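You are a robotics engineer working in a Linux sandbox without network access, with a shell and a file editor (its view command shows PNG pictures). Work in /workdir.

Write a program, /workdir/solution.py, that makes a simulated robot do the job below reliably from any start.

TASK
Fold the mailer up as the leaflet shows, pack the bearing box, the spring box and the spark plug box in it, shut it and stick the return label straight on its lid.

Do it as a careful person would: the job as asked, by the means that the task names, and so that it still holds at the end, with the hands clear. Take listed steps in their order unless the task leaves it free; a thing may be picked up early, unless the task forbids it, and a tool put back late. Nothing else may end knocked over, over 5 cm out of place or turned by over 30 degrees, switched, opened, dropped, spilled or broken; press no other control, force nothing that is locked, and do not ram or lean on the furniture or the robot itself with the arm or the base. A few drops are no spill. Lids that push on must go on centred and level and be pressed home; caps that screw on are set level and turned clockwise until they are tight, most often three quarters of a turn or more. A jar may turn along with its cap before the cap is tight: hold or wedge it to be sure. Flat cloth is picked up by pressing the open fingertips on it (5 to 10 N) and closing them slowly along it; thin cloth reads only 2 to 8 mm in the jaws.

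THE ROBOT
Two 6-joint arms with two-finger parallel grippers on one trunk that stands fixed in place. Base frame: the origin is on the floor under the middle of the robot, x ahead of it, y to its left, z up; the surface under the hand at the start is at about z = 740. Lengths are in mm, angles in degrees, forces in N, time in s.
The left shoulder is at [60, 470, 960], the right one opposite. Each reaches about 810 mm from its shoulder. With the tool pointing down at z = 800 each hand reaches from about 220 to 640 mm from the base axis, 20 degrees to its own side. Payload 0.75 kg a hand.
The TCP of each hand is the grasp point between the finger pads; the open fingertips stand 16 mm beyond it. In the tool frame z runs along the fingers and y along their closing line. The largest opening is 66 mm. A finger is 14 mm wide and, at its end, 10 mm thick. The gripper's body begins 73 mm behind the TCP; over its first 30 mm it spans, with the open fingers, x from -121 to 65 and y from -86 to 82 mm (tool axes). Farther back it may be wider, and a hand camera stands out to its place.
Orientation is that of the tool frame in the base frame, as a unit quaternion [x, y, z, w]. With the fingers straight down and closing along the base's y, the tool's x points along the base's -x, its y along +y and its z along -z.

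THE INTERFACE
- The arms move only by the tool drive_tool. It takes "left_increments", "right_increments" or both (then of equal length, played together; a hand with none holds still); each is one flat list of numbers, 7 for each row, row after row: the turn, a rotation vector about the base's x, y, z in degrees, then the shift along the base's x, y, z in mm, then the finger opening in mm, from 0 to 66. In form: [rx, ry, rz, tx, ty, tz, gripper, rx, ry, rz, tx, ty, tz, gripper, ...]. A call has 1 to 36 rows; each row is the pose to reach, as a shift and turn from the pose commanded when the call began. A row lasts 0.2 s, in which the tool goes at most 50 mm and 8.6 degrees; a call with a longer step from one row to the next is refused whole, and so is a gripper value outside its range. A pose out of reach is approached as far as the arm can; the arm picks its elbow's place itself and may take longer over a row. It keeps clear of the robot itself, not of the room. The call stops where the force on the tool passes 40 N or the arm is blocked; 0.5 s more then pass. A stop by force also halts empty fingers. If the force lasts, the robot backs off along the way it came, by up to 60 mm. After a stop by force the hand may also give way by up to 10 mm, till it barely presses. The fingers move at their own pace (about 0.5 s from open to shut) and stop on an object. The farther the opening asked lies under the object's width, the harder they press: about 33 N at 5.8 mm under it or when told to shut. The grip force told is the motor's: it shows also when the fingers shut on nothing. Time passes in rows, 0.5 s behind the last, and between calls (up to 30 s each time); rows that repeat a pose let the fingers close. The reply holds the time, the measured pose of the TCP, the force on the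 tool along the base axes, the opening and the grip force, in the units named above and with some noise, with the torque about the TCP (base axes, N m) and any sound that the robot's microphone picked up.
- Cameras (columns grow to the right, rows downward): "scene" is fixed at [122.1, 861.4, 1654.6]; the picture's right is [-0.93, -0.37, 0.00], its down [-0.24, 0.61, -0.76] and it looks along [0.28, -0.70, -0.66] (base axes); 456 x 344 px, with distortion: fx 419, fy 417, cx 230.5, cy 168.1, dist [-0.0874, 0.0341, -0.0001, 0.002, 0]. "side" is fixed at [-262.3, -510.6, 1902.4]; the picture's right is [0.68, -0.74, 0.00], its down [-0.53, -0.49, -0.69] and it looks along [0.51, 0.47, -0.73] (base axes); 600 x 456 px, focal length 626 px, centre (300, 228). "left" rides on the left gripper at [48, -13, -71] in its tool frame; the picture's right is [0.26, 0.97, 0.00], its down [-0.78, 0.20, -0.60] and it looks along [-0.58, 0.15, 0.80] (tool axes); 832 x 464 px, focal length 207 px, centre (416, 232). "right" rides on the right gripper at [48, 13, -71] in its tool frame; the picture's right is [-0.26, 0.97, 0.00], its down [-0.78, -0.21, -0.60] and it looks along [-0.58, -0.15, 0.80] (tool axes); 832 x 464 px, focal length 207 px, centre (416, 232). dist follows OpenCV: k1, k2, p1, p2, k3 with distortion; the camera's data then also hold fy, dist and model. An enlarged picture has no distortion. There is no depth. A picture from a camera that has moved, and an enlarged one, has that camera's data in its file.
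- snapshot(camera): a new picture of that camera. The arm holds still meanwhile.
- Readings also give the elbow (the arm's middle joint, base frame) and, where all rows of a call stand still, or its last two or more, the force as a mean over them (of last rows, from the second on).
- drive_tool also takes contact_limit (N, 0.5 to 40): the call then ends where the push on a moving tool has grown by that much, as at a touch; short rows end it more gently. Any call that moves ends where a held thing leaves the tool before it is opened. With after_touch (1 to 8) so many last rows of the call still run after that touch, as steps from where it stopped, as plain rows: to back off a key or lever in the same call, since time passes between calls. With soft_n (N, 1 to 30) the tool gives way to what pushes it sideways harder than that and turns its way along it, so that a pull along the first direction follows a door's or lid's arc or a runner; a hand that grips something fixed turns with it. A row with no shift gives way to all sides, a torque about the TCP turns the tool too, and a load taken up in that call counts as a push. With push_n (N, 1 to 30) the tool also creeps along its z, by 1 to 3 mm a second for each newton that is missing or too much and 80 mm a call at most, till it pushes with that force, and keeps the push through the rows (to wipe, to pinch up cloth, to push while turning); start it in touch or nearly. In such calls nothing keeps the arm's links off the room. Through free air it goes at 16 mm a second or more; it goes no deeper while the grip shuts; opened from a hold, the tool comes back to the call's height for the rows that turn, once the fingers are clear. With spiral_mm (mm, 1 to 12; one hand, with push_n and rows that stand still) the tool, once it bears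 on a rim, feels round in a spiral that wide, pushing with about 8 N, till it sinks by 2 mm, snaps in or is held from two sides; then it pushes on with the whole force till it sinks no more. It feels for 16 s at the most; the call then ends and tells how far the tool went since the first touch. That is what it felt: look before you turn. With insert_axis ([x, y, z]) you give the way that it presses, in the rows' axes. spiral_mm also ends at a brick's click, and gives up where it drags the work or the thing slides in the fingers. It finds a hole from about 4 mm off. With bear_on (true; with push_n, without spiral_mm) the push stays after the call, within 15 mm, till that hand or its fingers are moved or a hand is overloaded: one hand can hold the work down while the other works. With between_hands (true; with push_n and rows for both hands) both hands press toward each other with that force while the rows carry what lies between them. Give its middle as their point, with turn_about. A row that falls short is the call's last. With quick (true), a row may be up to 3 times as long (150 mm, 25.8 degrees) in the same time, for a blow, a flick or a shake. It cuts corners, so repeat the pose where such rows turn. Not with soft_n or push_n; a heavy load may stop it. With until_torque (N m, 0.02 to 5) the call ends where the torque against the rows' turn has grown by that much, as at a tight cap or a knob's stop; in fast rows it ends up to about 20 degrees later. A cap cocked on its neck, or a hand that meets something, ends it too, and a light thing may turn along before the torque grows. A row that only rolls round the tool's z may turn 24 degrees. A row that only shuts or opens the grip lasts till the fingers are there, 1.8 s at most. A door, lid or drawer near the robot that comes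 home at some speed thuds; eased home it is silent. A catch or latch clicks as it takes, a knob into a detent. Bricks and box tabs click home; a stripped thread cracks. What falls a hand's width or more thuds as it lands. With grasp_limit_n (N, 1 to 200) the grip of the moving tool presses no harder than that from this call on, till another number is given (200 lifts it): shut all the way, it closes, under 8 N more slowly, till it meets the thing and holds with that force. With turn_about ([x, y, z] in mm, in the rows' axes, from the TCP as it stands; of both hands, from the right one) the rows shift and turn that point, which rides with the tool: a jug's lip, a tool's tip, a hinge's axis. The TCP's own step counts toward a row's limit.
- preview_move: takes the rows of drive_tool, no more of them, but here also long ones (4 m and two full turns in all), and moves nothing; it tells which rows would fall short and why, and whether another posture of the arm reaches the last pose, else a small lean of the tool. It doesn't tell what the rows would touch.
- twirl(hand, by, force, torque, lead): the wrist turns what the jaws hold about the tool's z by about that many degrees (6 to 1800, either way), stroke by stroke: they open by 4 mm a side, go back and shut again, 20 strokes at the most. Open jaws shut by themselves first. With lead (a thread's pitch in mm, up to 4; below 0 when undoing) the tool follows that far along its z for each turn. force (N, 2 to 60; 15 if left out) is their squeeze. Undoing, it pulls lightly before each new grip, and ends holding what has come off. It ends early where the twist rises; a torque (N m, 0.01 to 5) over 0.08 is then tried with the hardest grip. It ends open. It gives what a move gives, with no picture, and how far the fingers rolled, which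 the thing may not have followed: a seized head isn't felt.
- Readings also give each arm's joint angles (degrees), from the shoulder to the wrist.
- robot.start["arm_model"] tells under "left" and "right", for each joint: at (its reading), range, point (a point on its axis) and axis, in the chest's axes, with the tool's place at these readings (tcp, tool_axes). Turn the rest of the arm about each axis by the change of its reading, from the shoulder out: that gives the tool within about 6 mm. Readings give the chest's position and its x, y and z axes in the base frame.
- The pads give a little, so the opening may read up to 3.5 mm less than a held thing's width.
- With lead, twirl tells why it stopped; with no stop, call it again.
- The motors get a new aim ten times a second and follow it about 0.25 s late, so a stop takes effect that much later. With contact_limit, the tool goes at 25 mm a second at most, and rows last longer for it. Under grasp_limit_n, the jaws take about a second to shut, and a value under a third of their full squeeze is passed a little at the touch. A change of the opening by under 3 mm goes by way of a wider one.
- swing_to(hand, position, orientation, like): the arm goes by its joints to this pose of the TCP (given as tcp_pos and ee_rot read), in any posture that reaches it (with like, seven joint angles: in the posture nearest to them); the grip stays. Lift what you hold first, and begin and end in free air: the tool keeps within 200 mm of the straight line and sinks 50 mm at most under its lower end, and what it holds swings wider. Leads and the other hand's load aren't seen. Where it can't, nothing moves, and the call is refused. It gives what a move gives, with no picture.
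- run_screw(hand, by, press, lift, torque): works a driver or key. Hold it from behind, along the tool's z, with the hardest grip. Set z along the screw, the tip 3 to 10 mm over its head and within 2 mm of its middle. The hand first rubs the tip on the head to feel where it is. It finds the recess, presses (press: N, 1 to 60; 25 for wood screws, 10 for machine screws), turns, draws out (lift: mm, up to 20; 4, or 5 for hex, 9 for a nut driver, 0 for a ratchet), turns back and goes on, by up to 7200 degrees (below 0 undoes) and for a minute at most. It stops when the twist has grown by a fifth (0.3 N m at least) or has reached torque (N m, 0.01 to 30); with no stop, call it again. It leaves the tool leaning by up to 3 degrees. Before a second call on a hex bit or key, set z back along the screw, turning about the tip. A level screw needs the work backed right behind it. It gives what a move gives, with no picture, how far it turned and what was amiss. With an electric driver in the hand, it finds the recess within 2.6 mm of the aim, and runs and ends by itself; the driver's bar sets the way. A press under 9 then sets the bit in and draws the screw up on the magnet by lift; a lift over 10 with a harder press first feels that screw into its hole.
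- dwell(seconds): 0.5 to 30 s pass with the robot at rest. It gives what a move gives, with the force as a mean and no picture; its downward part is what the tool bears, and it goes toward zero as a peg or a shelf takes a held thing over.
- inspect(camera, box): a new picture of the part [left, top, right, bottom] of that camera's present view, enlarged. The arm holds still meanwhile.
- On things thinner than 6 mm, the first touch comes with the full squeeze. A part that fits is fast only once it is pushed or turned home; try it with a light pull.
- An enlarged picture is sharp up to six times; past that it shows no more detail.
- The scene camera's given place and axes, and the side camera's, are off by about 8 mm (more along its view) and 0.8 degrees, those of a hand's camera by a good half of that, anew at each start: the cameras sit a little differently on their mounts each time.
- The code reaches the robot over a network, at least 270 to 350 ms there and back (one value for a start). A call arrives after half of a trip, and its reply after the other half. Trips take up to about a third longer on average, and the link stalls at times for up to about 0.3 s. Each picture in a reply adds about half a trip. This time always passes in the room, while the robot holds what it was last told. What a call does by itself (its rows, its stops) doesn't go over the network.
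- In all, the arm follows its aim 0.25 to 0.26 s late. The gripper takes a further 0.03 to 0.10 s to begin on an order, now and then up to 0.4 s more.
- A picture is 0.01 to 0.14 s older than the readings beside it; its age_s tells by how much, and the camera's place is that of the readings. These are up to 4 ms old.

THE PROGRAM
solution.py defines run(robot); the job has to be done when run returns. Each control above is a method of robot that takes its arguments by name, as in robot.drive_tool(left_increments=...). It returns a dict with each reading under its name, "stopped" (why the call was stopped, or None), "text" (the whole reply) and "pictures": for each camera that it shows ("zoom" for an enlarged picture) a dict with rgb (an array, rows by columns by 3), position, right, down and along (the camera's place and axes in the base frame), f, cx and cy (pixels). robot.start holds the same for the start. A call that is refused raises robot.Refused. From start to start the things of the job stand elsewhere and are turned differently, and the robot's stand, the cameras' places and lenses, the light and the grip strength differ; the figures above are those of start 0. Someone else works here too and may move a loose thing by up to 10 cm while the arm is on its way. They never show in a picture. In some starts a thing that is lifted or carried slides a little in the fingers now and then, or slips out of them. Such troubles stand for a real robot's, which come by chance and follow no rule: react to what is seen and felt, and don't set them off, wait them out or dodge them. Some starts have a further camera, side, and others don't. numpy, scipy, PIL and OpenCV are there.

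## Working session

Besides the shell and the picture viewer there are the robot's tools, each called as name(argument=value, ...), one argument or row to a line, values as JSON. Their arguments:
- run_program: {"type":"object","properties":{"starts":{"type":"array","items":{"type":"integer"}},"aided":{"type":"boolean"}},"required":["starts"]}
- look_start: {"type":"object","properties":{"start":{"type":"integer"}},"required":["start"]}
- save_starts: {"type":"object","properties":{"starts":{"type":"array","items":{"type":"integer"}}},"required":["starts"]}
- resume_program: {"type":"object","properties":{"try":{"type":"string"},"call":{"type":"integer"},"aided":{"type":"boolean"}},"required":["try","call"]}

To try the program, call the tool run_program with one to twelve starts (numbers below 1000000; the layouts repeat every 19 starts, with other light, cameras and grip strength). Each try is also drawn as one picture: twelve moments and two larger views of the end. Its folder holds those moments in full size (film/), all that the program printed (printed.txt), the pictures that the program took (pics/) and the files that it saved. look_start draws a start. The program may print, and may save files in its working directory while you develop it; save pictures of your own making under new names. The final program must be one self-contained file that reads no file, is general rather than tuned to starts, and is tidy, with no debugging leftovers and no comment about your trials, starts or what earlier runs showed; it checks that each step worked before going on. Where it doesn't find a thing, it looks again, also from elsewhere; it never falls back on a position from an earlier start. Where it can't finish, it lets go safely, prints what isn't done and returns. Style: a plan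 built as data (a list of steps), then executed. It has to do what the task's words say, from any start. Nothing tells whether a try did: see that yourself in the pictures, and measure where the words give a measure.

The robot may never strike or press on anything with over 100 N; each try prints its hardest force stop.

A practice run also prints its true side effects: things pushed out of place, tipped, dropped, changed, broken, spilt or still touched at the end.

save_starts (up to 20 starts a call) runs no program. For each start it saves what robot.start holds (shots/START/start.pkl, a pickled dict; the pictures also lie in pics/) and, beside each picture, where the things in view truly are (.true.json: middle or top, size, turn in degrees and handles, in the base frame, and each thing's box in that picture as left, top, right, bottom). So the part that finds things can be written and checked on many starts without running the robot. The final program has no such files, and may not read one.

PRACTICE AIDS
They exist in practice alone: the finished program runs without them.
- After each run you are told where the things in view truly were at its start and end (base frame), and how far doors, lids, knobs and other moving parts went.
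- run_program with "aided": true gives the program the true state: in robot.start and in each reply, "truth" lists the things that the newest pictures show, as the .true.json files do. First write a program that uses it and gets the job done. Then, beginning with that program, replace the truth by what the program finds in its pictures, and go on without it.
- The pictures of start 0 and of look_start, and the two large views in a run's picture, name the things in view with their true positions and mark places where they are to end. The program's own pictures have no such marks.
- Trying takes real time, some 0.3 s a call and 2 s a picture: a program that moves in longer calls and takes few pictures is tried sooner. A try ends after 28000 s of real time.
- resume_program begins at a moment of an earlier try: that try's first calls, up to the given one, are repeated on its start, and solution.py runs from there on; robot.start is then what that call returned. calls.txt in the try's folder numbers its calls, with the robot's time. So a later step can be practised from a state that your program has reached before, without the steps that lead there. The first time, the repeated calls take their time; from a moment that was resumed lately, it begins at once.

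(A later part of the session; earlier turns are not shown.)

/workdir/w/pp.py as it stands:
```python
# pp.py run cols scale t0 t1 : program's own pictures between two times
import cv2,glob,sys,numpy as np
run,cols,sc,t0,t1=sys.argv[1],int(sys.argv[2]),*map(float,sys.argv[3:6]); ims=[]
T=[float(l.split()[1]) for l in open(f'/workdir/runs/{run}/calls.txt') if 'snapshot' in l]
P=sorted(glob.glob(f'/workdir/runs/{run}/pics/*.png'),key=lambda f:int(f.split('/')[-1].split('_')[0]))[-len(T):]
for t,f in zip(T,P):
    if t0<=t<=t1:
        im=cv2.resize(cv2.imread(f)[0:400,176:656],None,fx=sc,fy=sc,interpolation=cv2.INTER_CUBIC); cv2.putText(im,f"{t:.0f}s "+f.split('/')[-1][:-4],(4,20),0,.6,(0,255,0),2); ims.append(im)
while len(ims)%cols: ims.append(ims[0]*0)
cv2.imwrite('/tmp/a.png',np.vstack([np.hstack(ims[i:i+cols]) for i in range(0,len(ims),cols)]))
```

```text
truly, parts that move: mailer left inner wall turns from 90 (shut) to 0 (open) degrees: 0 at the start, 0 to 100.1 on the way, 89.9 at the end; mailer left wall top turns from 90 (shut) to 0 (open) degrees: 0 at the start, -0.1 to 99.7 on the way, 89.5 at the end; mailer left back ear turns from 90 (shut) to 0 (open) degrees: 0 at the start, -31 to 151 on the way, 89.5 at the end; mailer left outer wall turns from 90 (shut) to 0 (open) degrees: -0 at the start, -0 to 90.4 on the way, 89.6 at the end; mailer left lid wing turns from 90 (shut) to 0 (open) degrees: 0 at the start, 0 to 154.5 on the way, 92.3 at the end; mailer left front ear turns from 90 (shut) to 0 (open) degrees: -0 at the start, -22.2 to 152.5 on the way, 89.5 at the end; mailer right outer wall turns from 90 (shut) to 0 (open) degrees: -0 at the start, -0 to 90.4 on the way, 89.6 at the end; mailer back wall turns from 90 (shut) to 0 (open) degrees: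 -0 at the start, -0 to 148.9 on the way, 91.2 at the end
The mailer is folded, packed, shut and labelled.

start 162: the program ran to its end; ended at 1909 s after 607 calls; force stops 1, the hardest at 40 N; side effects: none; picture: runs/087_start162/film.png
truly, at the start (base frame, mm): mailer middle [357.0, -96.0, 741.0], turned -59.0 degrees; bearing box middle [501.0, 156.0, 749.0], turned 104.0 degrees; mailer inside top [360.0, -94.0, 743.0], turned -59.0 degrees; spring box middle [437.0, 379.0, 749.0], turned 136.0 degrees; spark plug box middle [444.0, 259.0, 751.0], turned 20.0 degrees; return label middle [602.0, -296.0, 815.0], turned -93.0 degrees; mailer front wall middle [282.0, -142.0, 741.0], turned to 0.0 degrees (shut 90.0, open 0.0); mailer back wall middle [432.0, -51.0, 741.0], turned to -0.0 degrees (shut 90.0, open 0.0); mailer left lid wing middle [447.0, 93.0, 741.0], turned to 0.0 degrees (shut 90.0, open 0.0); mailer left outer wall middle [287.0, 19.0, 741.0], turned to -0.0 degrees (shut 90.0, open 0.0); mailer right outer wall middle [427.0, -212.0, 741.0], turned to -0.0 degrees (shut 90.0, open 0.0); mailer left front ear middle [218.0, -34.0, 741.0], turned to -0.0 degrees (shut 90.0, open 0.0); mailer right front ear middle [347.0, -248.0, 741.0], turned to -0.0 degrees (shut 90.0, open 0.0); mailer left back ear middle [366.0, 56.0, 741.0], turned to 0.0 degrees (shut 90.0, open 0.0); mailer left inner wall middle [251.0, 78.0, 741.0], turned to 0.0 degrees (shut 90.0, open 0.0); mailer right back ear middle [496.0, -158.0, 741.0], turned to 0.0 degrees (shut 90.0, open 0.0)
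truly, at the end (base frame, mm): mailer middle [358.0, 14.0, 741.0], turned -89.0 degrees; bearing box middle [359.0, 60.0, 752.0], turned -179.0 degrees; mailer inside top [362.0, 14.0, 743.0], turned -89.0 degrees; spring box middle [364.0, -31.0, 752.0], turned -179.0 degrees; spark plug box middle [360.0, 10.0, 754.0], turned -178.0 degrees; return label middle [358.0, -8.0, 804.0], turned -89.0 degrees; mailer left wall top middle [356.0, 114.0, 804.0], turned to 91.1 degrees (shut 90.0, open 0.0); label feeder middle [645.0, -299.0, 777.0], turned -93.0 degrees; mailer right wall top middle [359.0, -86.0, 804.0], turned to 90.6 degrees (shut 90.0, open 0.0); mailer left back ear middle [387.0, 115.0, 771.0], turned to 89.5 degrees (shut 90.0, open 0.0); mailer left outer wall middle [356.0, 118.0, 773.0], turned to 89.6 degrees (shut 90.0, open 0.0); mailer left lid wing middle [357.0, 105.0, 779.0], turned to 92.8 degrees (shut 90.0, open 0.0); mailer left inner wall middle [356.0, 110.0, 773.0], turned to 88.2 degrees (shut 90.0, open 0.0); mailer left front ear middle [324.0, 114.0, 772.0], turned to 89.5 degrees (shut 90.0, open 0.0); mailer right back ear middle [390.0, -86.0, 771.0], turned to 89.5 degrees (shut 90.0, open 0.0); mailer right outer wall middle [359.0, -89.0, 773.0], turned to 89.6 degrees (shut 90.0, open 0.0)
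truly, parts that move: mailer front wall turns from 90 (shut) to 0 (open) degrees: 0 at the start, 0 to 146 on the way, 89.2 at the end; mailer back wall turns from 90 (shut) to 0 (open) degrees: -0 at the start, -0 to 147.9 on the way, 91.2 at the end; mailer left lid wing turns from 90 (shut) to 0 (open) degrees: 0 at the start, 0 to 155.3 on the way, 92.8 at the end; mailer left outer wall turns from 90 (shut) to 0 (open) degrees: -0 at the start, -0 to 90.4 on the way, 89.6 at the end; mailer right outer wall turns from 90 (shut) to 0 (open) degrees: -0 at the start, -0 to 90.5 on the way, 89.6 at the end; mailer left front ear turns from 90 (shut) to 0 (open) degrees: -0 at the start, -22.1 to 152.2 on the way, 89.5 at the end; mailer right front ear turns from 90 (shut) to 0 (open) degrees: -0 at the start, -22.1 to 152.4 on the way, 89.5 at the end; mailer left back ear turns from 90 (shut) to 0 (open) degrees: 0 at the start, -27.8 to 150.9 on the way, 89.5 at the end
186 s, lay the blank square: stopped in row 16 (right hand): the force on the tool passed its limit at 40 N (the readings are from after the stop); the commanded pose is now the measured one
The mailer is folded, packed, shut and labelled.

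start 164: the program ran to its end; ended at 1468 s after 454 calls; force stops 0; side effects: none; picture: runs/087_start164/film.png
truly, at the start (base frame, mm): mailer middle [317.0, 3.0, 741.0], turned -93.0 degrees; bearing box middle [303.0, 391.0, 749.0], turned -157.0 degrees; mailer inside top [321.0, 3.0, 743.0], turned -93.0 degrees; spring box middle [586.0, 172.0, 749.0], turned 45.0 degrees; spark plug box middle [491.0, 305.0, 751.0], turned 15.0 degrees; return label middle [517.0, -401.0, 815.0], turned -120.0 degrees; mailer left inner wall middle [327.0, 207.0, 741.0], turned to 0.0 degrees (shut 90.0, open 0.0); mailer left wall top middle [325.0, 172.0, 741.0], turned to 0.0 degrees (shut 90.0, open 0.0); mailer left outer wall middle [323.0, 138.0, 741.0], turned to -0.0 degrees (shut 90.0, open 0.0); mailer left back ear middle [410.0, 124.0, 741.0], turned to 0.0 degrees (shut 90.0, open 0.0); mailer left front ear middle [236.0, 131.0, 741.0], turned to -0.0 degrees (shut 90.0, open 0.0); mailer left lid wing middle [497.0, 110.0, 741.0], turned to 0.0 degrees (shut 90.0, open 0.0); mailer back wall middle [406.0, -1.0, 741.0], turned to -0.0 degrees (shut 90.0, open 0.0); mailer front wall middle [230.0, 7.0, 741.0], turned to -0.0 degrees (shut 90.0, open 0.0); mailer right front ear middle [225.0, -118.0, 741.0], turned to -0.0 degrees (shut 90.0, open 0.0); mailer right outer wall middle [312.0, -132.0, 741.0], turned to -0.0 degrees (shut 90.0, open 0.0)
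truly, at the end (base frame, mm): mailer middle [364.0, 19.0, 741.0], turned -91.0 degrees; bearing box middle [303.0, 391.0, 749.0], turned -157.0 degrees; mailer inside top [368.0, 19.0, 743.0], turned -91.0 degrees; spring box middle [444.0, 406.0, 749.0], turned -180.0 degrees; spark plug box middle [569.0, 355.0, 751.0], turned 90.0 degrees; return label middle [517.0, -401.0, 815.0], turned -120.0 degrees; mailer left lid wing middle [429.0, 133.0, 860.0], turned to 0.6 degrees (shut 90.0, open 0.0); mailer right lid wing middle [425.0, -97.0, 860.0], turned to 0.1 degrees (shut 90.0, open 0.0); mailer tuck flap middle [432.0, 18.0, 942.0], turned to -0.0 degrees (shut 90.0, open 0.0); label feeder middle [554.0, -422.0, 777.0], turned -120.0 degrees; mailer left wall top middle [366.0, 119.0, 804.0], turned to 90.9 degrees (shut 90.0, open 0.0); mailer left back ear middle [399.0, 119.0, 773.0], turned to 89.5 degrees (shut 90.0, open 0.0); mailer left outer wall middle [366.0, 123.0, 773.0], turned to 89.6 degrees (shut 90.0, open 0.0); mailer lid middle [428.0, 18.0, 859.0], turned to 0.2 degrees (shut 90.0, open 0.0); mailer left inner wall middle [366.0, 115.0, 773.0], turned to 88.4 degrees (shut 90.0, open 0.0); mailer right wall top middle [362.0, -81.0, 804.0], turned to 92.8 degrees (shut 90.0, open 0.0)
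truly, parts that move: mailer left inner wall turns from 90 (shut) to 0 (open) degrees: 0 at the start, 0 to 100 on the way, 88.4 at the end; mailer left wall top turns from 90 (shut) to 0 (open) degrees: 0 at the start, -0.1 to 99.5 on the way, 90.9 at the end; mailer left outer wall turns from 90 (shut) to 0 (open) degrees: -0 at the start, -0 to 90.5 on the way, 89.6 at the end; mailer left back ear turns from 90 (shut) to 0 (open) degrees: 0 at the start, -29.5 to 155.2 on the way, 89.5 at the end; mailer left front ear turns from 90 (shut) to 0 (open) degrees: -0 at the start, -24.4 to 152.2 on the way, 89.5 at the end; mailer left lid wing turns from 90 (shut) to 0 (open) degrees: 0 at the start, 0 to 5.4 on the way, 0.6 at the end; mailer back wall turns from 90 (shut) to 0 (open) degrees: -0 at the start, -0 to 148.6 on the way, 86.4 at the end; mailer front wall turns from 90 (shut) to 0 (open) degrees: -0 at the start, -0 to 146.8 on the way, 91.1 at the end
1244 s, roll the right side over and lock it: it does not stay
1313 s, roll the right side over and lock it: it does not stay
1383 s, roll the right side over and lock it: it does not stay
1454 s, roll the right side over and lock it: it does not stay
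Could not roll the right side over and lock it: it does not stay.
Not done:
- roll the right side over and lock it
- pack the bearing box
- pack the spring box
- pack the spark plug box
- fold the right wing in
- fold the left wing in
- crease the tuck
- shut the lid
- stick the label on
- press the label down
- press the lid home

start 165: the program ran to its end; ended at 1882 s after 606 calls; force stops 0; side effects: none; picture: runs/087_start165/film.png
truly, at the start (base frame, mm): mailer middle [329.0, 16.0, 741.0], turned -89.0 degrees; bearing box middle [504.0, 439.0, 749.0], turned 165.0 degrees; mailer inside top [333.0, 16.0, 743.0], turned -89.0 degrees; spring box middle [468.0, 248.0, 749.0], turned -161.0 degrees; spark plug box middle [594.0, 366.0, 751.0], turned -113.0 degrees; return label middle [452.0, -255.0, 815.0], turned -103.0 degrees; mailer right outer wall middle [332.0, -119.0, 741.0], turned to -0.0 degrees (shut 90.0, open 0.0); mailer right back ear middle [418.0, -107.0, 741.0], turned to 0.0 degrees (shut 90.0, open 0.0); mailer right wall top middle [333.0, -154.0, 741.0], turned to 0.0 degrees (shut 90.0, open 0.0); mailer back wall middle [417.0, 18.0, 741.0], turned to -0.0 degrees (shut 90.0, open 0.0); mailer right front ear middle [245.0, -111.0, 741.0], turned to -0.0 degrees (shut 90.0, open 0.0); mailer right inner wall middle [334.0, -188.0, 741.0], turned to 0.0 degrees (shut 90.0, open 0.0); mailer front wall middle [241.0, 14.0, 741.0], turned to 0.0 degrees (shut 90.0, open 0.0); mailer right lid wing middle [506.0, -95.0, 741.0], turned to 0.0 degrees (shut 90.0, open 0.0); mailer lid middle [503.0, 20.0, 741.0], turned to -0.0 degrees (shut 90.0, open 0.0); mailer left outer wall middle [325.0, 151.0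, 741.0], turned to -0.0 degrees (shut 90.0, open 0.0)
truly, at the end (base frame, mm): mailer middle [365.0, 76.0, 741.0], turned -89.0 degrees; bearing box middle [372.0, 117.0, 752.0], turned 91.0 degrees; mailer inside top [369.0, 77.0, 743.0], turned -89.0 degrees; spring box middle [367.0, 31.0, 752.0], turned -180.0 degrees; spark plug box middle [371.0, 71.0, 754.0], turned -178.0 degrees; return label middle [365.0, 55.0, 804.0], turned -90.0 degrees; label feeder middle [494.0, -265.0, 777.0], turned -104.0 degrees; mailer left wall top middle [364.0, 177.0, 804.0], turned to 91.7 degrees (shut 90.0, open 0.0); mailer left back ear middle [394.0, 177.0, 771.0], turned to 89.5 degrees (shut 90.0, open 0.0); mailer left outer wall middle [364.0, 180.0, 773.0], turned to 89.6 degrees (shut 90.0, open 0.0); mailer left lid wing middle [365.0, 167.0, 779.0], turned to 94.5 degrees (shut 90.0, open 0.0); mailer left inner wall middle [364.0, 173.0, 773.0], turned to 87.6 degrees (shut 90.0, open 0.0); mailer left front ear middle [332.0, 176.0, 772.0], turned to 89.5 degrees (shut 90.0, open 0.0); mailer lid middle [365.0, 77.0, 802.0], turned to 91.2 degrees (shut 90.0, open 0.0); mailer back wall middle [421.0, 77.0, 773.0], turned to 91.2 degrees (shut 90.0, open 0.0); mailer right wall top middle [366.0, -24.0, 805.0], turned to 90.1 degrees (shut 90.0, open 0.0)
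truly, parts that move: mailer right outer wall turns from 90 (shut) to 0 (open) degrees: -0 at the start, -0 to 90.4 on the way, 89.6 at the end; mailer right back ear turns from 90 (shut) to 0 (open) degrees: 0 at the start, -28.4 to 154.1 on the way, 89.5 at the end; mailer right wall top turns from 90 (shut) to 0 (open) degrees: 0 at the start, -0.3 to 99.7 on the way, 90.1 at the end; mailer back wall turns from 90 (shut) to 0 (open) degrees: -0 at the start, -0 to 148.3 on the way, 91.2 at the end; mailer right front ear turns from 90 (shut) to 0 (open) degrees: -0 at the start, -23.1 to 152 on the way, 89.5 at the end; mailer right inner wall turns from 90 (shut) to 0 (open) degrees: 0 at the start, 0 to 100 on the way, 89.2 at the end; mailer front wall turns from 90 (shut) to 0 (open) degrees: 0 at the start, 0 to 146.4 on the way, 89.1 at the end; mailer right lid wing turns from 90 (shut) to 0 (open) degrees: 0 at the start, 0 to 164.5 on the way, 98.4 at the end
The mailer is folded, packed, shut and labelled.

start 166: the program ran to its end; ended at 280 s after 99 calls; force stops 0; side effects: none; picture: runs/087_start166/film.png
truly, at the start (base frame, mm): mailer middle [368.0, 41.0, 741.0], turned -100.0 degrees; bearing box middle [742.0, 273.0, 749.0], turned -8.0 degrees; mailer inside top [372.0, 40.0, 743.0], turned -100.0 degrees; spring box middle [505.0, 355.0, 749.0], turned -138.0 degrees; spark plug box middle [387.0, 374.0, 751.0], turned 79.0 degrees; return label middle [590.0, -357.0, 815.0], turned -81.0 degrees; mailer right outer wall middle [344.0, -92.0, 741.0], turned to -0.0 degrees (shut 90.0, open 0.0); mailer right wall top middle [338.0, -126.0, 741.0], turned to 0.0 degrees (shut 90.0, open 0.0); mailer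 right inner wall middle [332.0, -160.0, 741.0], turned to 0.0 degrees (shut 90.0, open 0.0); mailer right front ear middle [261.0, -66.0, 741.0], turned to -0.0 degrees (shut 90.0, open 0.0); mailer right back ear middle [431.0, -97.0, 741.0], turned to 0.0 degrees (shut 90.0, open 0.0); mailer front wall middle [282.0, 57.0, 741.0], turned to -0.0 degrees (shut 90.0, open 0.0); mailer left wall top middle [399.0, 208.0, 741.0], turned to 0.0 degrees (shut 90.0, open 0.0); mailer left inner wall middle [405.0, 242.0, 741.0], turned to 0.0 degrees (shut 90.0, open 0.0); mailer back wall middle [455.0, 25.0, 741.0], turned to -0.0 degrees (shut 90.0, open 0.0); mailer left outer wall middle [393.0, 174.0, 741.0], turned to -0.0 degrees (shut 90.0, open 0.0)
truly, at the end (base frame, mm): mailer middle [368.0, 41.0, 741.0], turned -100.0 degrees; bearing box middle [742.0, 273.0, 749.0], turned -8.0 degrees; mailer inside top [372.0, 40.0, 743.0], turned -100.0 degrees; spring box middle [505.0, 355.0, 749.0], turned -138.0 degrees; spark plug box middle [387.0, 374.0, 751.0], turned 79.0 degrees; return label middle [590.0, -357.0, 815.0], turned -81.0 degrees; mailer left inner wall middle [405.0, 242.0, 741.0], turned to 0.0 degrees (shut 90.0, open 0.0); mailer left wall top middle [399.0, 208.0, 741.0], turned to 0.0 degrees (shut 90.0, open 0.0); label feeder middle [632.0, -351.0, 777.0], turned -81.0 degrees; mailer left outer wall middle [393.0, 174.0, 741.0], turned to -0.0 degrees (shut 90.0, open 0.0); mailer left back ear middle [476.0, 149.0, 741.0], turned to 0.0 degrees (shut 90.0, open 0.0); mailer right inner wall middle [332.0, -160.0, 741.0], turned to 0.0 degrees (shut 90.0, open 0.0); mailer left front ear middle [306.0, 180.0, 741.0], turned to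 -0.0 degrees (shut 90.0, open 0.0); mailer right wall top middle [338.0, -126.0, 741.0], turned to 0.0 degrees (shut 90.0, open 0.0); mailer right back ear middle [431.0, -97.0, 741.0], turned to 0.0 degrees (shut 90.0, open 0.0); mailer right lid wing middle [520.0, -104.0, 741.0], turned to 0.0 degrees (shut 90.0, open 0.0)
truly, parts that move: mailer right outer wall turns from 90 (shut) to 0 (open) degrees: -0 at the start, -0 to -0 on the way, -0 at the end; mailer right wall top turns from 90 (shut) to 0 (open) degrees: 0 at the start, 0 to 0 on the way, 0 at the end; mailer right inner wall turns from 90 (shut) to 0 (open) degrees: 0 at the start, 0 to 0 on the way, 0 at the end; mailer right front ear turns from 90 (shut) to 0 (open) degrees: -0 at the start, -0 to -0 on the way, -0 at the end; mailer right back ear turns from 90 (shut) to 0 (open) degrees: 0 at the start, 0 to 0 on the way, 0 at the end; mailer front wall turns from 90 (shut) to 0 (open) degrees: -0 at the start, -0 to -0 on the way, -0 at the end; mailer left wall top turns from 90 (shut) to 0 (open) degrees: 0 at the start, 0 to 0 on the way, 0 at the end; mailer left inner wall turns from 90 (shut) to 0 (open) degrees: 0 at the start, 0 to 0 on the way, 0 at the end
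98 s, move the bearing box out of the way: the bearing box is out of reach
149 s, move the bearing box out of the way: the bearing box is out of reach
206 s, move the bearing box out of the way: the bearing box is out of reach
262 s, move the bearing box out of the way: the bearing box is out of reach
Could not move the bearing box out of the way: the bearing box is out of reach.
Not done:
- move the bearing box out of the way
- move the spring box out of the way
- move the spark plug box out of the way
- lay the blank square
- lift the lid end
- raise the back wall
- turn the blank
- lift the front edge
- raise the front wall
- fold the back wall up
- fold the front wall up
- lay the tray square
- fold the right front ear in
- fold the right back ear in
- set the right front ear square again
- bring the tray to the middle
- fold the left front ear in
- fold the left back ear in
- set the left front ear square again
- stand the back wall upright
- lift the left side flap
- raise the left side
- roll the left side over and lock it
- stand the back wall upright
- lift the right side flap
- raise the right side
- roll the right side over and lock it
- pack the bearing box
- pack the spring box
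- pack the spark plug box
- fold the right wing in
- fold the left wing in
- crease the tuck
- shut the lid
- stick the label on
- press the label down
- press the lid home

start 167: the program ran to its end; ended at 1899 s after 611 calls; force stops 0; side effects: none; picture: runs/087_start167/film.png
truly, at the start (base frame, mm): mailer middle [443.0, -13.0, 741.0], turned 72.0 degrees; bearing box middle [290.0, 376.0, 749.0], turned 149.0 degrees; mailer inside top [439.0, -11.0, 743.0], turned 72.0 degrees; spring box middle [511.0, 294.0, 749.0], turned -65.0 degrees; spark plug box middle [377.0, 242.0, 751.0], turned 160.0 degrees; return label middle [596.0, -289.0, 815.0], turned -100.0 degrees; mailer back wall middle [359.0, 15.0, 741.0], turned to -0.0 degrees (shut 90.0, open 0.0); mailer left back ear middle [321.0, -104.0, 741.0], turned to 0.0 degrees (shut 90.0, open 0.0); mailer right lid wing middle [313.0, 152.0, 741.0], turned to 0.0 degrees (shut 90.0, open 0.0); mailer left outer wall middle [400.0, -141.0, 741.0], turned to -0.0 degrees (shut 90.0, open 0.0); mailer left lid wing middle [241.0, -67.0, 741.0], turned to 0.0 degrees (shut 90.0, open 0.0); mailer lid middle [277.0, 42.0, 741.0], turned to -0.0 degrees (shut 90.0, open 0.0); mailer right back ear middle [400.0, 133.0, 741.0], turned to 0.0 degrees (shut 90.0, open 0.0); mailer left wall top middle [389.0, -174.0, 741.0], turned to 0.0 degrees (shut 90.0, open 0.0); mailer left inner wall middle [379.0, -207.0, 741.0], turned to 0.0 degrees (shut 90.0, open 0.0); mailer right inner wall middle [507.0, 181.0, 741.0], turned to 0.0 degrees (shut 90.0, open 0.0)
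truly, at the end (base frame, mm): mailer middle [355.0, 19.0, 741.0], turned -92.0 degrees; bearing box middle [361.0, 64.0, 752.0], turned -4.0 degrees; mailer inside top [359.0, 19.0, 743.0], turned -92.0 degrees; spring box middle [358.0, -26.0, 752.0], turned -2.0 degrees; spark plug box middle [361.0, 16.0, 754.0], turned 178.0 degrees; return label middle [352.0, -2.0, 804.0], turned -91.0 degrees; mailer left wall top middle [359.0, 119.0, 804.0], turned to 91.3 degrees (shut 90.0, open 0.0); label feeder middle [638.0, -297.0, 777.0], turned -100.0 degrees; mailer left back ear middle [390.0, 118.0, 772.0], turned to 89.5 degrees (shut 90.0, open 0.0); mailer left outer wall middle [359.0, 123.0, 773.0], turned to 89.6 degrees (shut 90.0, open 0.0); mailer left lid wing middle [361.0, 111.0, 779.0], turned to 90.9 degrees (shut 90.0, open 0.0); mailer left inner wall middle [359.0, 116.0, 773.0], turned to 88.0 degrees (shut 90.0, open 0.0); mailer right wall top middle [352.0, -81.0, 804.0], turned to 91.4 degrees (shut 90.0, open 0.0); mailer left front ear middle [328.0, 120.0, 771.0], turned to 89.5 degrees (shut 90.0, open 0.0); mailer right back ear middle [383.0, -82.0, 772.0], turned to 89.5 degrees (shut 90.0, open 0.0); mailer right outer wall middle [352.0, -84.0, 773.0], turned to 89.6 degrees (shut 90.0, open 0.0)
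truly, parts that move: mailer back wall turns from 90 (shut) to 0 (open) degrees: -0 at the start, -0 to 146 on the way, 90.1 at the end; mailer left back ear turns from 90 (shut) to 0 (open) degrees: 0 at the start, -23.1 to 148.9 on the way, 89.5 at the end; mailer right lid wing turns from 90 (shut) to 0 (open) degrees: 0 at the start, -0.1 to 164.2 on the way, 98.2 at the end; mailer left outer wall turns from 90 (shut) to 0 (open) degrees: -0 at the start, -0 to 90.5 on the way, 89.6 at the end; mailer left lid wing turns from 90 (shut) to 0 (open) degrees: 0 at the start, 0 to 152.5 on the way, 90.9 at the end; mailer lid turns from 90 (shut) to 0 (open) degrees: -0 at the start, -4.1 to 92.6 on the way, 92.3 at the end; mailer right back ear turns from 90 (shut) to 0 (open) degrees: 0 at the start, -23.1 to 152.9 on the way, 89.5 at the end; mailer left wall top turns from 90 (shut) to 0 (open) degrees: 0 at the start, 0 to 99.2 on the way, 91.3 at the end
The mailer is folded, packed, shut and labelled.

start 215: the program ran to its end; ended at 1983 s after 618 calls; force stops 0; side effects: none; picture: runs/087_start215/film.png
truly, at the start (base frame, mm): mailer middle [350.0, 54.0, 741.0], turned -74.0 degrees; bearing box middle [527.0, 412.0, 749.0], turned 84.0 degrees; mailer inside top [354.0, 55.0, 743.0], turned -74.0 degrees; spring box middle [377.0, 371.0, 749.0], turned 9.0 degrees; spark plug box middle [436.0, 281.0, 751.0], turned -114.0 degrees; return label middle [469.0, -239.0, 815.0], turned -91.0 degrees; mailer right outer wall middle [389.0, -76.0, 741.0], turned to -0.0 degrees (shut 90.0, open 0.0); mailer right front ear middle [303.0, -91.0, 741.0], turned to -0.0 degrees (shut 90.0, open 0.0); mailer right wall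 top middle [398.0, -109.0, 741.0], turned to 0.0 degrees (shut 90.0, open 0.0); mailer right inner wall middle [408.0, -142.0, 741.0], turned to 0.0 degrees (shut 90.0, open 0.0); mailer front wall middle [266.0, 29.0, 741.0], turned to 0.0 degrees (shut 90.0, open 0.0); mailer right back ear middle [469.0, -42.0, 741.0], turned to 0.0 degrees (shut 90.0, open 0.0); mailer back wall middle [435.0, 79.0, 741.0], turned to -0.0 degrees (shut 90.0, open 0.0); mailer left lid wing middle [486.0, 214.0, 741.0], turned to 0.0 degrees (shut 90.0, open 0.0); mailer right lid wing middle [551.0, -7.0, 741.0], turned to 0.0 degrees (shut 90.0, open 0.0); label feeder middle [512.0, -240.0, 777.0], turned -91.0 degrees
truly, at the end (base frame, mm): mailer middle [362.0, 80.0, 741.0], turned -90.0 degrees; bearing box middle [365.0, 122.0, 752.0], turned -179.0 degrees; mailer inside top [366.0, 80.0, 743.0], turned -90.0 degrees; spring box middle [365.0, 34.0, 752.0], turned -180.0 degrees; spark plug box middle [367.0, 72.0, 754.0], turned -179.0 degrees; return label middle [361.0, 58.0, 804.0], turned -90.0 degrees; label feeder middle [512.0, -240.0, 777.0], turned -91.0 degrees; mailer left wall top middle [361.0, 180.0, 804.0], turned to 90.9 degrees (shut 90.0, open 0.0); mailer left back ear middle [392.0, 180.0, 771.0], turned to 89.5 degrees (shut 90.0, open 0.0); mailer left outer wall middle [361.0, 183.0, 773.0], turned to 89.6 degrees (shut 90.0, open 0.0); mailer left lid wing middle [363.0, 170.0, 779.0], turned to 93.5 degrees (shut 90.0, open 0.0); mailer left inner wall middle [361.0, 176.0, 773.0], turned to 88.4 degrees (shut 90.0, open 0.0); mailer left front ear middle [330.0, 179.0, 772.0], turned to 89.5 degrees (shut 90.0, open 0.0); mailer lid middle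 [363.0, 80.0, 802.0], turned to 92.0 degrees (shut 90.0, open 0.0); mailer back wall middle [418.0, 80.0, 773.0], turned to 90.5 degrees (shut 90.0, open 0.0); mailer tuck flap middle [308.0, 79.0, 772.0], turned to 87.6 degrees (shut 90.0, open 0.0)
truly, parts that move: mailer right outer wall turns from 90 (shut) to 0 (open) degrees: -0 at the start, -0 to 90.4 on the way, 89.6 at the end; mailer right front ear turns from 90 (shut) to 0 (open) degrees: -0 at the start, -27.8 to 151.5 on the way, 89.5 at the end; mailer right wall top turns from 90 (shut) to 0 (open) degrees: 0 at the start, -0.3 to 99.4 on the way, 93 at the end; mailer right inner wall turns from 90 (shut) to 0 (open) degrees: 0 at the start, 0 to 99.8 on the way, 86.3 at the end; mailer front wall turns from 90 (shut) to 0 (open) degrees: 0 at the start, 0 to 148.3 on the way, 90 at the end; mailer right back ear turns from 90 (shut) to 0 (open) degrees: 0 at the start, -27.8 to 151 on the way, 89.5 at the end; mailer back wall turns from 90 (shut) to 0 (open) degrees: -0 at the start, -0 to 147.8 on the way, 90.5 at the end; mailer left lid wing turns from 90 (shut) to 0 (open) degrees: 0 at the start, 0 to 156.5 on the way, 93.5 at the end
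395 s, lift the front edge: it does not stay
The mailer is folded, packed, shut and labelled.
```

```bash
cd /workdir; cat s/e_pack.py | sed -n 1,215p; ls runs/087_start166 runs/087_start166/pics | head -80
```

```text
# ---------------------------------------------------------------- packing and shutting

SLOTS = {'bearing box': (-41, 7, 0), 'spring box': (45, -7, 0), 'spark plug box': (4, 0, 7)}
PACKING_LEAN, ANY_LEAN = [-16], [-33, -16, 0, 16, 30]
HANDY = vec(450, 420)


def grip_point(name):
    return Z * (BOXES[name][2] - 12)


def grip_opening(name):
    return min(66, BOXES[name][1] + 26)


class Packing(Folding):
    """The left hand moves the boxes. A grip is the tool's axes in the box's frame, whose x runs along the box."""

    def other_boxes(self, name):
        return [place.out(box_body(other)) for other, place in self.boxes.items() if other != name]

    def in_tray(self, name):
        return (abs(self.mailer.into(self.boxes[name].origin)[:2]) < (85, 42)).all() and bool(self.locked)

    def grip_room(self, name, place, grip):
        """How much room the left arm has to come down on a box that lies at this place."""
        p, R = place.out(grip_point(name)), place.R @ grip
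        marks = [p - R[:, 2] * 100, p]
        if not self.m.can('left', WORLD, [Key(marks[0], R, swing=True, rows=1), *map(Key, marks)]):
            return -1
        others = self.other_boxes(name) + [self.mailer.out(slab) for slab in self.standing()]
        return min(self.room('left', mark, R, grip_opening(name), others) for mark in marks)

    def best_grip(self, name, place, leans):
        """The grip with the most room, and that room."""
        length, width, _ = BOXES[name]
        options = [(turn(Z * a) @ aim(lean(tilt, 0), X), abs(tilt) / 20)
                   for a in range(0, 360, 90 if length == width else 180) for tilt in leans]
        rated = [(grip, self.grip_room(name, place, grip), cost) for grip, cost in options]
        return max(rated, key=lambda option: min(option[1], 18) - option[2] + option[1] / 100)[:2]

    def seek(self, name):
        """Look for a box all over the table."""
        x, y, _ = self.mailer.origin
        self.find_box(name, self.overview() + self.shoot_from(left=(480, 330, 330, 0, (560, 260)), right=FAR_EYES[0])
                      + self.shoot_from(left=(x - 40, y + 60, 330, -90, (x, y + 60))))

    def sight(self, name, place, slack):
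        """Where the box is, if the left hand sees it near this place; else the hand draws back and it is sought."""
        try:
            seen = self.find_box(name, self.shoot('left'))
        except Failed:
            seen = 0
        shift = place.into(self.boxes[name].origin)[:2]
        spin = wrap(self.boxes[name].yaw - place.yaw, 90 if name == 'bearing box' else 180)
        if seen > 0.5 and np.linalg.norm(shift) < slack and abs(spin) < slack:
            return place.moved(*shift, spin)
        self.go(WORLD, left=[Key(self.m.arms['left'].tips()[0] - self.m.arms['left'].tips()[1][:, 2] * 50)])
        if seen <= 0.5:
            self.seek(name)
        return None

    def fetch(self, name, depth):
        """Draw a box that is hard to grip to a place with more room and more within reach, under one fingertip."""
        start, corners, others = self.boxes[name], filled([box_body(name)]), self.other_boxes(name)
        about = [*others, self.leaflet.out(LEAFLET), *map(self.mailer.out, self.standing(0))]
        inward, top, options = unit((SHOULDER['left'] - start.origin) * (1, 1, 0)), Z * (BOXES[name][2] - depth), []
        for way, far in itertools.product(map(polar, range(0, 360, 30)), (45, 80)):
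            places = [Frame(*(start.origin + way * d)[:2], start.yaw) for d in np.linspace(12, far, 5)]
            if min(distance(place.out(corners), about) for place in places) > 6:
                room = self.best_grip(name, places[-1], ANY_LEAN)[1]
                options += [(min(room, 25) - np.linalg.norm(places[-1].origin[:2] - HANDY) / 20, way, far)]
        for _, way, far in sorted(options, key=lambda option: -option[0]):
            for side, tilt in itertools.product((inward, -X), (20, 32, 44, 0, -20)):
                p, R = start.origin + top - way * 5, aim(side * sind(tilt) + Z * cosd(tilt), side)
                marks = [p - R[:, 2] * 100, p, p + way * far, p + way * far - R[:, 2] * 100]
                if (min(self.room('left', mark, R, 0, others) for mark in marks) > 6
                        and self.m.can('left', WORLD, [Key(marks[0], R, swing=True), *map(Key, marks)])):
                    return self.draw(name, p - start.origin, R, way, far)

    def draw(self, name, p, R, way, far):
        self.go(WORLD, left=[Key(self.boxes[name].origin + p - R[:, 2] * 100, R, 66, swing=True)])
        place = self.sight(name, self.boxes[name], 15)
        if place:
            p, pull = place.origin + p, way * 4 - Z * 7
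            self.go(WORLD, left=[Key(p + Z * 16, grip=0), Key(p, rows=3), Key(p, push=-Z * 7, rows=3), Key(push=pull, rows=2),
                                 Key(p + way * far, push=pull, rows=far // 5), Key(rows=3), Key(p + way * far + Z * 19),
                                 Key(p + way * far - R[:, 2] * 100, grip=66)])
            self.find_box(name, self.shoot('left'))

    def pick(self, name, leans):
        """Lift a box; tells the grip."""
        p, opening = grip_point(name), grip_opening(name)
        for _ in range(5):
            place = self.boxes[name]
            grip, room = self.best_grip(name, place, leans)
            if room < 2:
                raise Failed(f'the {name} is out of reach')
            self.go(place, left=[Key(p - grip[:, 2] * 100, grip, 66, swing=True)])
            place = self.sight(name, place, 15)
            if place:
                self.go(place, left=[Key(p - grip[:, 2] * 30 + Z * 5, grip)])
                place = self.sight(name, place, 6)
            if place:
                break
        else:
            raise Failed(f'the {name} is not clearly seen')
        self.go(place, left=[Key(p - grip[:, 2] * 25, grip, opening, rows=2), Key(p, rows=3), Key(p, grip=0, rows=4), Key(rows=2)])
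        self.check_grip(name)
        self.loads['left'] = name, grip
        self.go(place, True, left=[Key(p + Z * 20, rows=2), Key(p - grip[:, 2] * 70 + Z * 20)])
        self.check_grip(name)
        return grip

    def grips(self, name):
        return -6 < self.m.opening('left') - BOXES[name][1] < 4

    def check_grip(self, name):
        if not self.grips(name):
            raise Failed(f'the {name} is not between the jaws')

    def set_down(self, place):
        name, grip = self.loads['left']
        p = grip_point(name)
        self.go(place, True, left=[Key(p - grip[:, 2] * 70 + Z * 20, grip, swing=True), Key(p + Z * 20), Key(p + Z, rows=3)])
        self.check_grip(name)
        del self.loads['left']
        self.go(place, left=[Key(grip=grip_opening(name), rows=3), Key(rows=1), Key(p - grip[:, 2] * 30), Key(p - grip[:, 2] * 100, grip=66)])
        self.find_box(name, self.shoot('left'))

    def put_back(self):
        """A box that is still between the jaws goes back to where it was taken from."""
        name, p = self.loads['left'][0], self.m.arms['left'].tips()[0]
        if self.grips(name):
            self.go(WORLD, True, left=[Key((p[0], y, max(p[2], TABLE + 105))) for y in (p[1], max(p[1], 320))])
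            self.set_down(self.boxes[name])
        self.loads.pop('left', None)

    def sweep(self):
        """Convex bodies round all places that the blank and the hands at work on it will pass."""
        blank = np.vstack(OUTLINES)
        parts = [place.out(blank) for place in [*self.glide(self.station('back'), 1, 9), self.station('ears')]]
        parts += [self.station(stage).out(np.vstack([blank, room])) for stage, room in (('front', FLAP_ROOM), ('tray', EAR_ROOM))]
        return [np.vstack([corners - Z * 80, corners + Z * 80]) for corners in parts]

    def well_placed(self, name, place, zone, room=5):
        return ((not zone or distance(place.out(filled([box_body(name)])), zone) > 15 + room)
                and self.best_grip(name, place, PACKING_LEAN)[1] > room)

    def set_aside(self, name, zone=()):
        """Unless a box lies clear of the zone and can be gripped for packing, move it to the nearest place where it does."""
        if self.tries:
            self.seek(name)
        for depth in (-1.5, 0, 1.5):
            if not self.in_tray(name) and self.best_grip(name, self.boxes[name], ANY_LEAN)[1] < 8:
                self.fetch(name, depth)
        if self.in_tray(name) or self.well_placed(name, self.boxes[name], zone):
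            return
        grip = self.pick(name, ANY_LEAN)
        start, corners, others = self.boxes[name], filled([box_body(name)]), self.other_boxes(name)

        def gap(place):
            return distance(place.out(corners), others)
        places = [Frame(*p) for p in itertools.product(range(320, 590, 25), range(360, 536, 25), range(0, 360, 45))
                  if p[1] <= max(460, self.leaflet.origin[1] + 430)]
        for place in sorted(places, key=lambda place: np.linalg.norm(place.origin - start.origin) - 5 * min(gap(place), 60)):
            if (gap(place) > 22 and self.leaflet.into(place.out(corners))[:, 1].min() > -430
                    and self.grip_room(name, place, grip) > 7 and self.well_placed(name, place, zone, 10)):
                return self.set_down(place)
        raise Failed(f'there is no room for the {name}')

    def make_room(self, name):
        self.set_aside(name, self.sweep())

    def pack(self, name):
        """Lower a box into the tray, allowing for how far it has slid in the jaws."""
        self.set_aside(name)
        if self.in_tray(name):
            return
        self.pick(name, PACKING_LEAN)
        (x, tilt, drop), width = SLOTS[name], BOXES[name][1]
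        R = turn(Y * tilt) @ turn(Z * 90) @ aim(lean(PACKING_LEAN[0], 0), X)
        p, above = vec(x, 4, CARD + drop + abs(sind(tilt)) * width / 2) + grip_point(name), vec(x / 2, -4, 105)
        self.go(None, True, left=[Key((-300, -50, 130), R, swing=True)], right=[self.parked('right')])
        self.check_mailer(self.shoot('right'))
        self.go(None, True, left=[Key(above)])
        views = self.shoot('left', 'right')
        self.check_mailer(views[1:])
        self.check_grip(name)
        held = self.mailer.moved(*above[:2], 90, above[2] - grip_point(name)[2])
        found, seen = measure(views[:1], name, box_body(name) @ turn(X * tilt).T, held)
        p -= Y * held.into(found.origin)[0] * (seen > 0.25)
        self.go(None, True, left=[Key(p + (-x / 10, 0, 25)), Key(p, rows=4)])
        del self.loads['left']
        self.go(left=[Key(rows=1), Key(grip=width + 7, rows=3), Key(rows=1), Key(p + (-x / 8, 0, 30), rows=3), Key(above), Key(grip=66, rows=3)])
        self.find_box(name, self.shoot('left'))
        self.go(left=[Key((-250, -40, 130))])
        if not self.in_tray(name):
            raise Failed(f'the {name} is not in the tray')


class Shutting(Packing):
    """The lid goes down with its wings and its tuck inside."""

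    def fold_wing(self, hand):
        s, wing = SIDE[hand], f'{hand} wing'
        poses = {0: (1, 27, -4), 80: (-15, 42, -5), 156: (-25, 36, -15)}

        def key(a, gap=0, **how):
            flex = 0 if gap else 6 * cosd(a) * min(a / 15, 1)
            return self.bear(wing, {**self.angles, 'lid': self.angles['lid'] + flex, wing: a}, (s * 132, 176),
                             slant(*along(a, poses), s), gap, force=3, **how)
        self.push_over(hand, key, self.angles[wing], 146)
runs/087_start166:
calls.txt
film
film.png
pics
printed.txt
solution.py

runs/087_start166/pics:
000_left.json
000_left.png
000_right.json
000_right.png
000_scene.json
000_scene.png
000_side.json
000_side.png
006_left.json
006_left.png
007_right.json
007_right.png
011_left.json
011_left.png
012_right.json
012_right.png
016_left.json
016_left.png
017_right.json
017_right.png
021_left.json
021_left.png
022_right.json
022_right.png
026_left.json
026_left.png
027_right.json
027_right.png
031_left.json
031_left.png
032_right.json
032_right.png
036_left.json
036_left.png
037_right.json
037_right.png
041_left.json
041_left.png
042_right.json
042_right.png
046_left.json
046_left.png
047_right.json
047_right.png
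051_left.json
051_left.png
052_right.json
052_right.png
059_left.json
059_left.png
060_right.json
060_right.png
064_left.json
064_left.png
065_right.json
065_right.png
069_left.json
069_left.png
070_right.json
070_right.png
074_left.json
074_left.png
075_right.json
075_right.png
080_left.json
080_left.png
085_left.json
085_left.png
086_right.json
086_right.png
090_left.json
```

View /workdir/runs/087_start164/film.png

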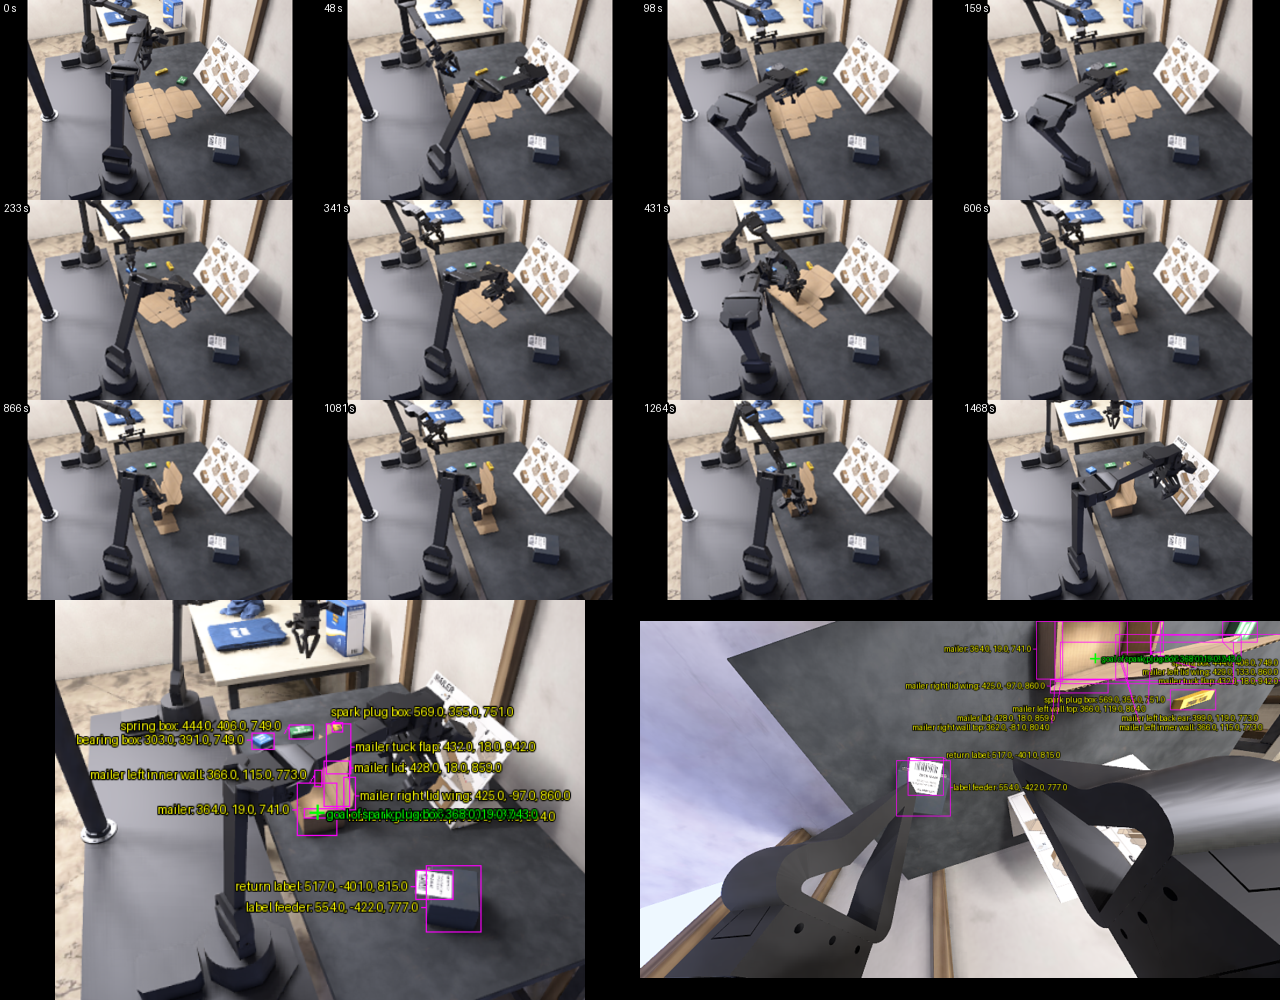

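```bash
cd /workdir; python3 w/pp.py 087_start164 3 0.75 1150 1330; grep -n "def roll_side" -A40 s/d_fold.py; grep -n "def raise_side" -A20 s/d_fold.py
```

```text
333:    def roll_side(self, hand):
334-        """Roll the side over the ears. The push begins close to the narrow top, so that the hinge under it creases first."""
335-        s, outer, curl = SIDE[hand], self.angles[f'{hand} outer'], self.angles[f'{hand} inner']
336-        top, inner = curl * 0.7, curl * 1.3
337-        start = self.side_key(hand, outer, top, inner, 12, 9, 56)
338-        self.go(**{hand: [Key(start.p + (s * 14, 0, 70), start.R, 56, at=start.at, swing=True), Key(start.p + (s * 10, 0, 8), at=start.at)]})
339-        path = [((outer, top, inner, 12, 9, 56, 0, 0), 0), ((outer, top, inner, 12, 9, 56, 3, 0), 3),
340-                ((90, top + 8, inner + 4, 12, 14, 56, 6, -1), 6), ((91, 64, inner + 8, 12, 14, 56, 11, -2), 5),
341-                ((91, 97, min(inner + 8, 56), 13, 8, 56, 12, -2), 5)]
342-        self.both(hand, self.side_path(hand, path))
343-        self.m.wait(4)
344-        self.go(**{hand: self.side_path(hand, [path[-1], ((90, 96, 54, 32, 4, 44, 5, 0), 4), ((90, 90, 68, 45, -2, 30, 4, 0), 3)])})
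345-        self.lock_side(hand)
346-
347-    def lock_side(self, hand):
348-        """Pinch the double wall and rock the jaws, which draws the inner wall down, till its tabs click home."""
349-        s = SIDE[hand]
350-
351-        def key(tilt, grip, rows):
352-            return Key((s * 99, -5, 36), turn(Y * s * tilt) @ aim(lean(0, -12), Y), grip, rows=rows, at=(0, 0, -14))
353-        for tilt in (9, 11, 13):
354-            self.go(**{hand: [key(tilt, 24, 3), key(tilt, 0, 5), key(tilt, 0, 1), key(-4 - tilt, 0, 7), key(-4 - tilt, 0, 2)]})
355-            if 'click' in self.m.heard:
356-                break
357-        self.go(**{hand: [key(0, 12, 3), key(0, 30, 3)]})
358-        self.seat_side(hand)
359-
360-    def seat_side(self, hand):
361-        """Press on the fold till the tabs are home."""
362-        s = SIDE[hand]
363-        p, R = vec(s * 99, -6, 67.5), aim(lean(0, -12), Y)
364-        self.go(**{hand: [Key(p + (s, 0, 22), R), Key(p + Z * 15, grip=0, rows=4), Key(p + Z * 3, rows=3), Key(p, push=-Z * 28, rows=6),
365-                          Key(push=-Z * 28, rows=6), Key(p + Z * 2, rows=3), Key(p + (s * 20, 0, 50))]})
320:    def raise_side(self, hand):
321-        """Stand the side flap up by its edge, and let it spring back part of the way."""
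322-        outer, curl = self.angles[f'{hand} outer'], self.angles[f'{hand} inner']
323-        start = self.side_key(hand, outer, curl, curl, 50, 4, gap=12, rows=None)
324-        self.go(**{hand: [Key(start.p + Z * 80, start.R, 0, at=start.at, swing=True), start]})
325-        rising = [((2, 12, 26, 50, 6, 0, 2, 5), 4), ((13, 13, 28, 50, 10, 0, 2, 3), 3), ((45, 15, 32, 50, 16, 0, 2, 1), 4),
326-                  ((88, 17, 36, 52, 16, 0, 2, 0), 6)]
327-        self.both(hand, self.side_path(hand, [((outer, curl, curl, 50, 4, 0, 0, 0), 0), ((outer, curl, curl, 50, 4, 0, 0, 6), 2),
328-                                              *(row for row in rising if row[0][0] > outer - 10)]))
329-        self.m.wait(4)
330-        end = self.side_key(hand, 44, 8, 20, 50, 16, gap=14)
331-        self.both(hand, self.side_path(hand, [rising[-1], ((44, 8, 20, 50, 16, 0, 0, 0), 8)]) + [end, Key(end.p + Z * 40, at=end.at)])
332-
333-    def roll_side(self, hand):
334-        """Roll the side over the ears. The push begins close to the narrow top, so that the hinge under it creases first."""
335-        s, outer, curl = SIDE[hand], self.angles[f'{hand} outer'], self.angles[f'{hand} inner']
336-        top, inner = curl * 0.7, curl * 1.3
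337-        start = self.side_key(hand, outer, top, inner, 12, 9, 56)
338-        self.go(**{hand: [Key(start.p + (s * 14, 0, 70), start.R, 56, at=start.at, swing=True), Key(start.p + (s * 10, 0, 8), at=start.at)]})
339-        path = [((outer, top, inner, 12, 9, 56, 0, 0), 0), ((outer, top, inner, 12, 9, 56, 3, 0), 3),
340-                ((90, top + 8, inner + 4, 12, 14, 56, 6, -1), 6), ((91, 64, inner + 8, 12, 14, 56, 11, -2), 5),
```

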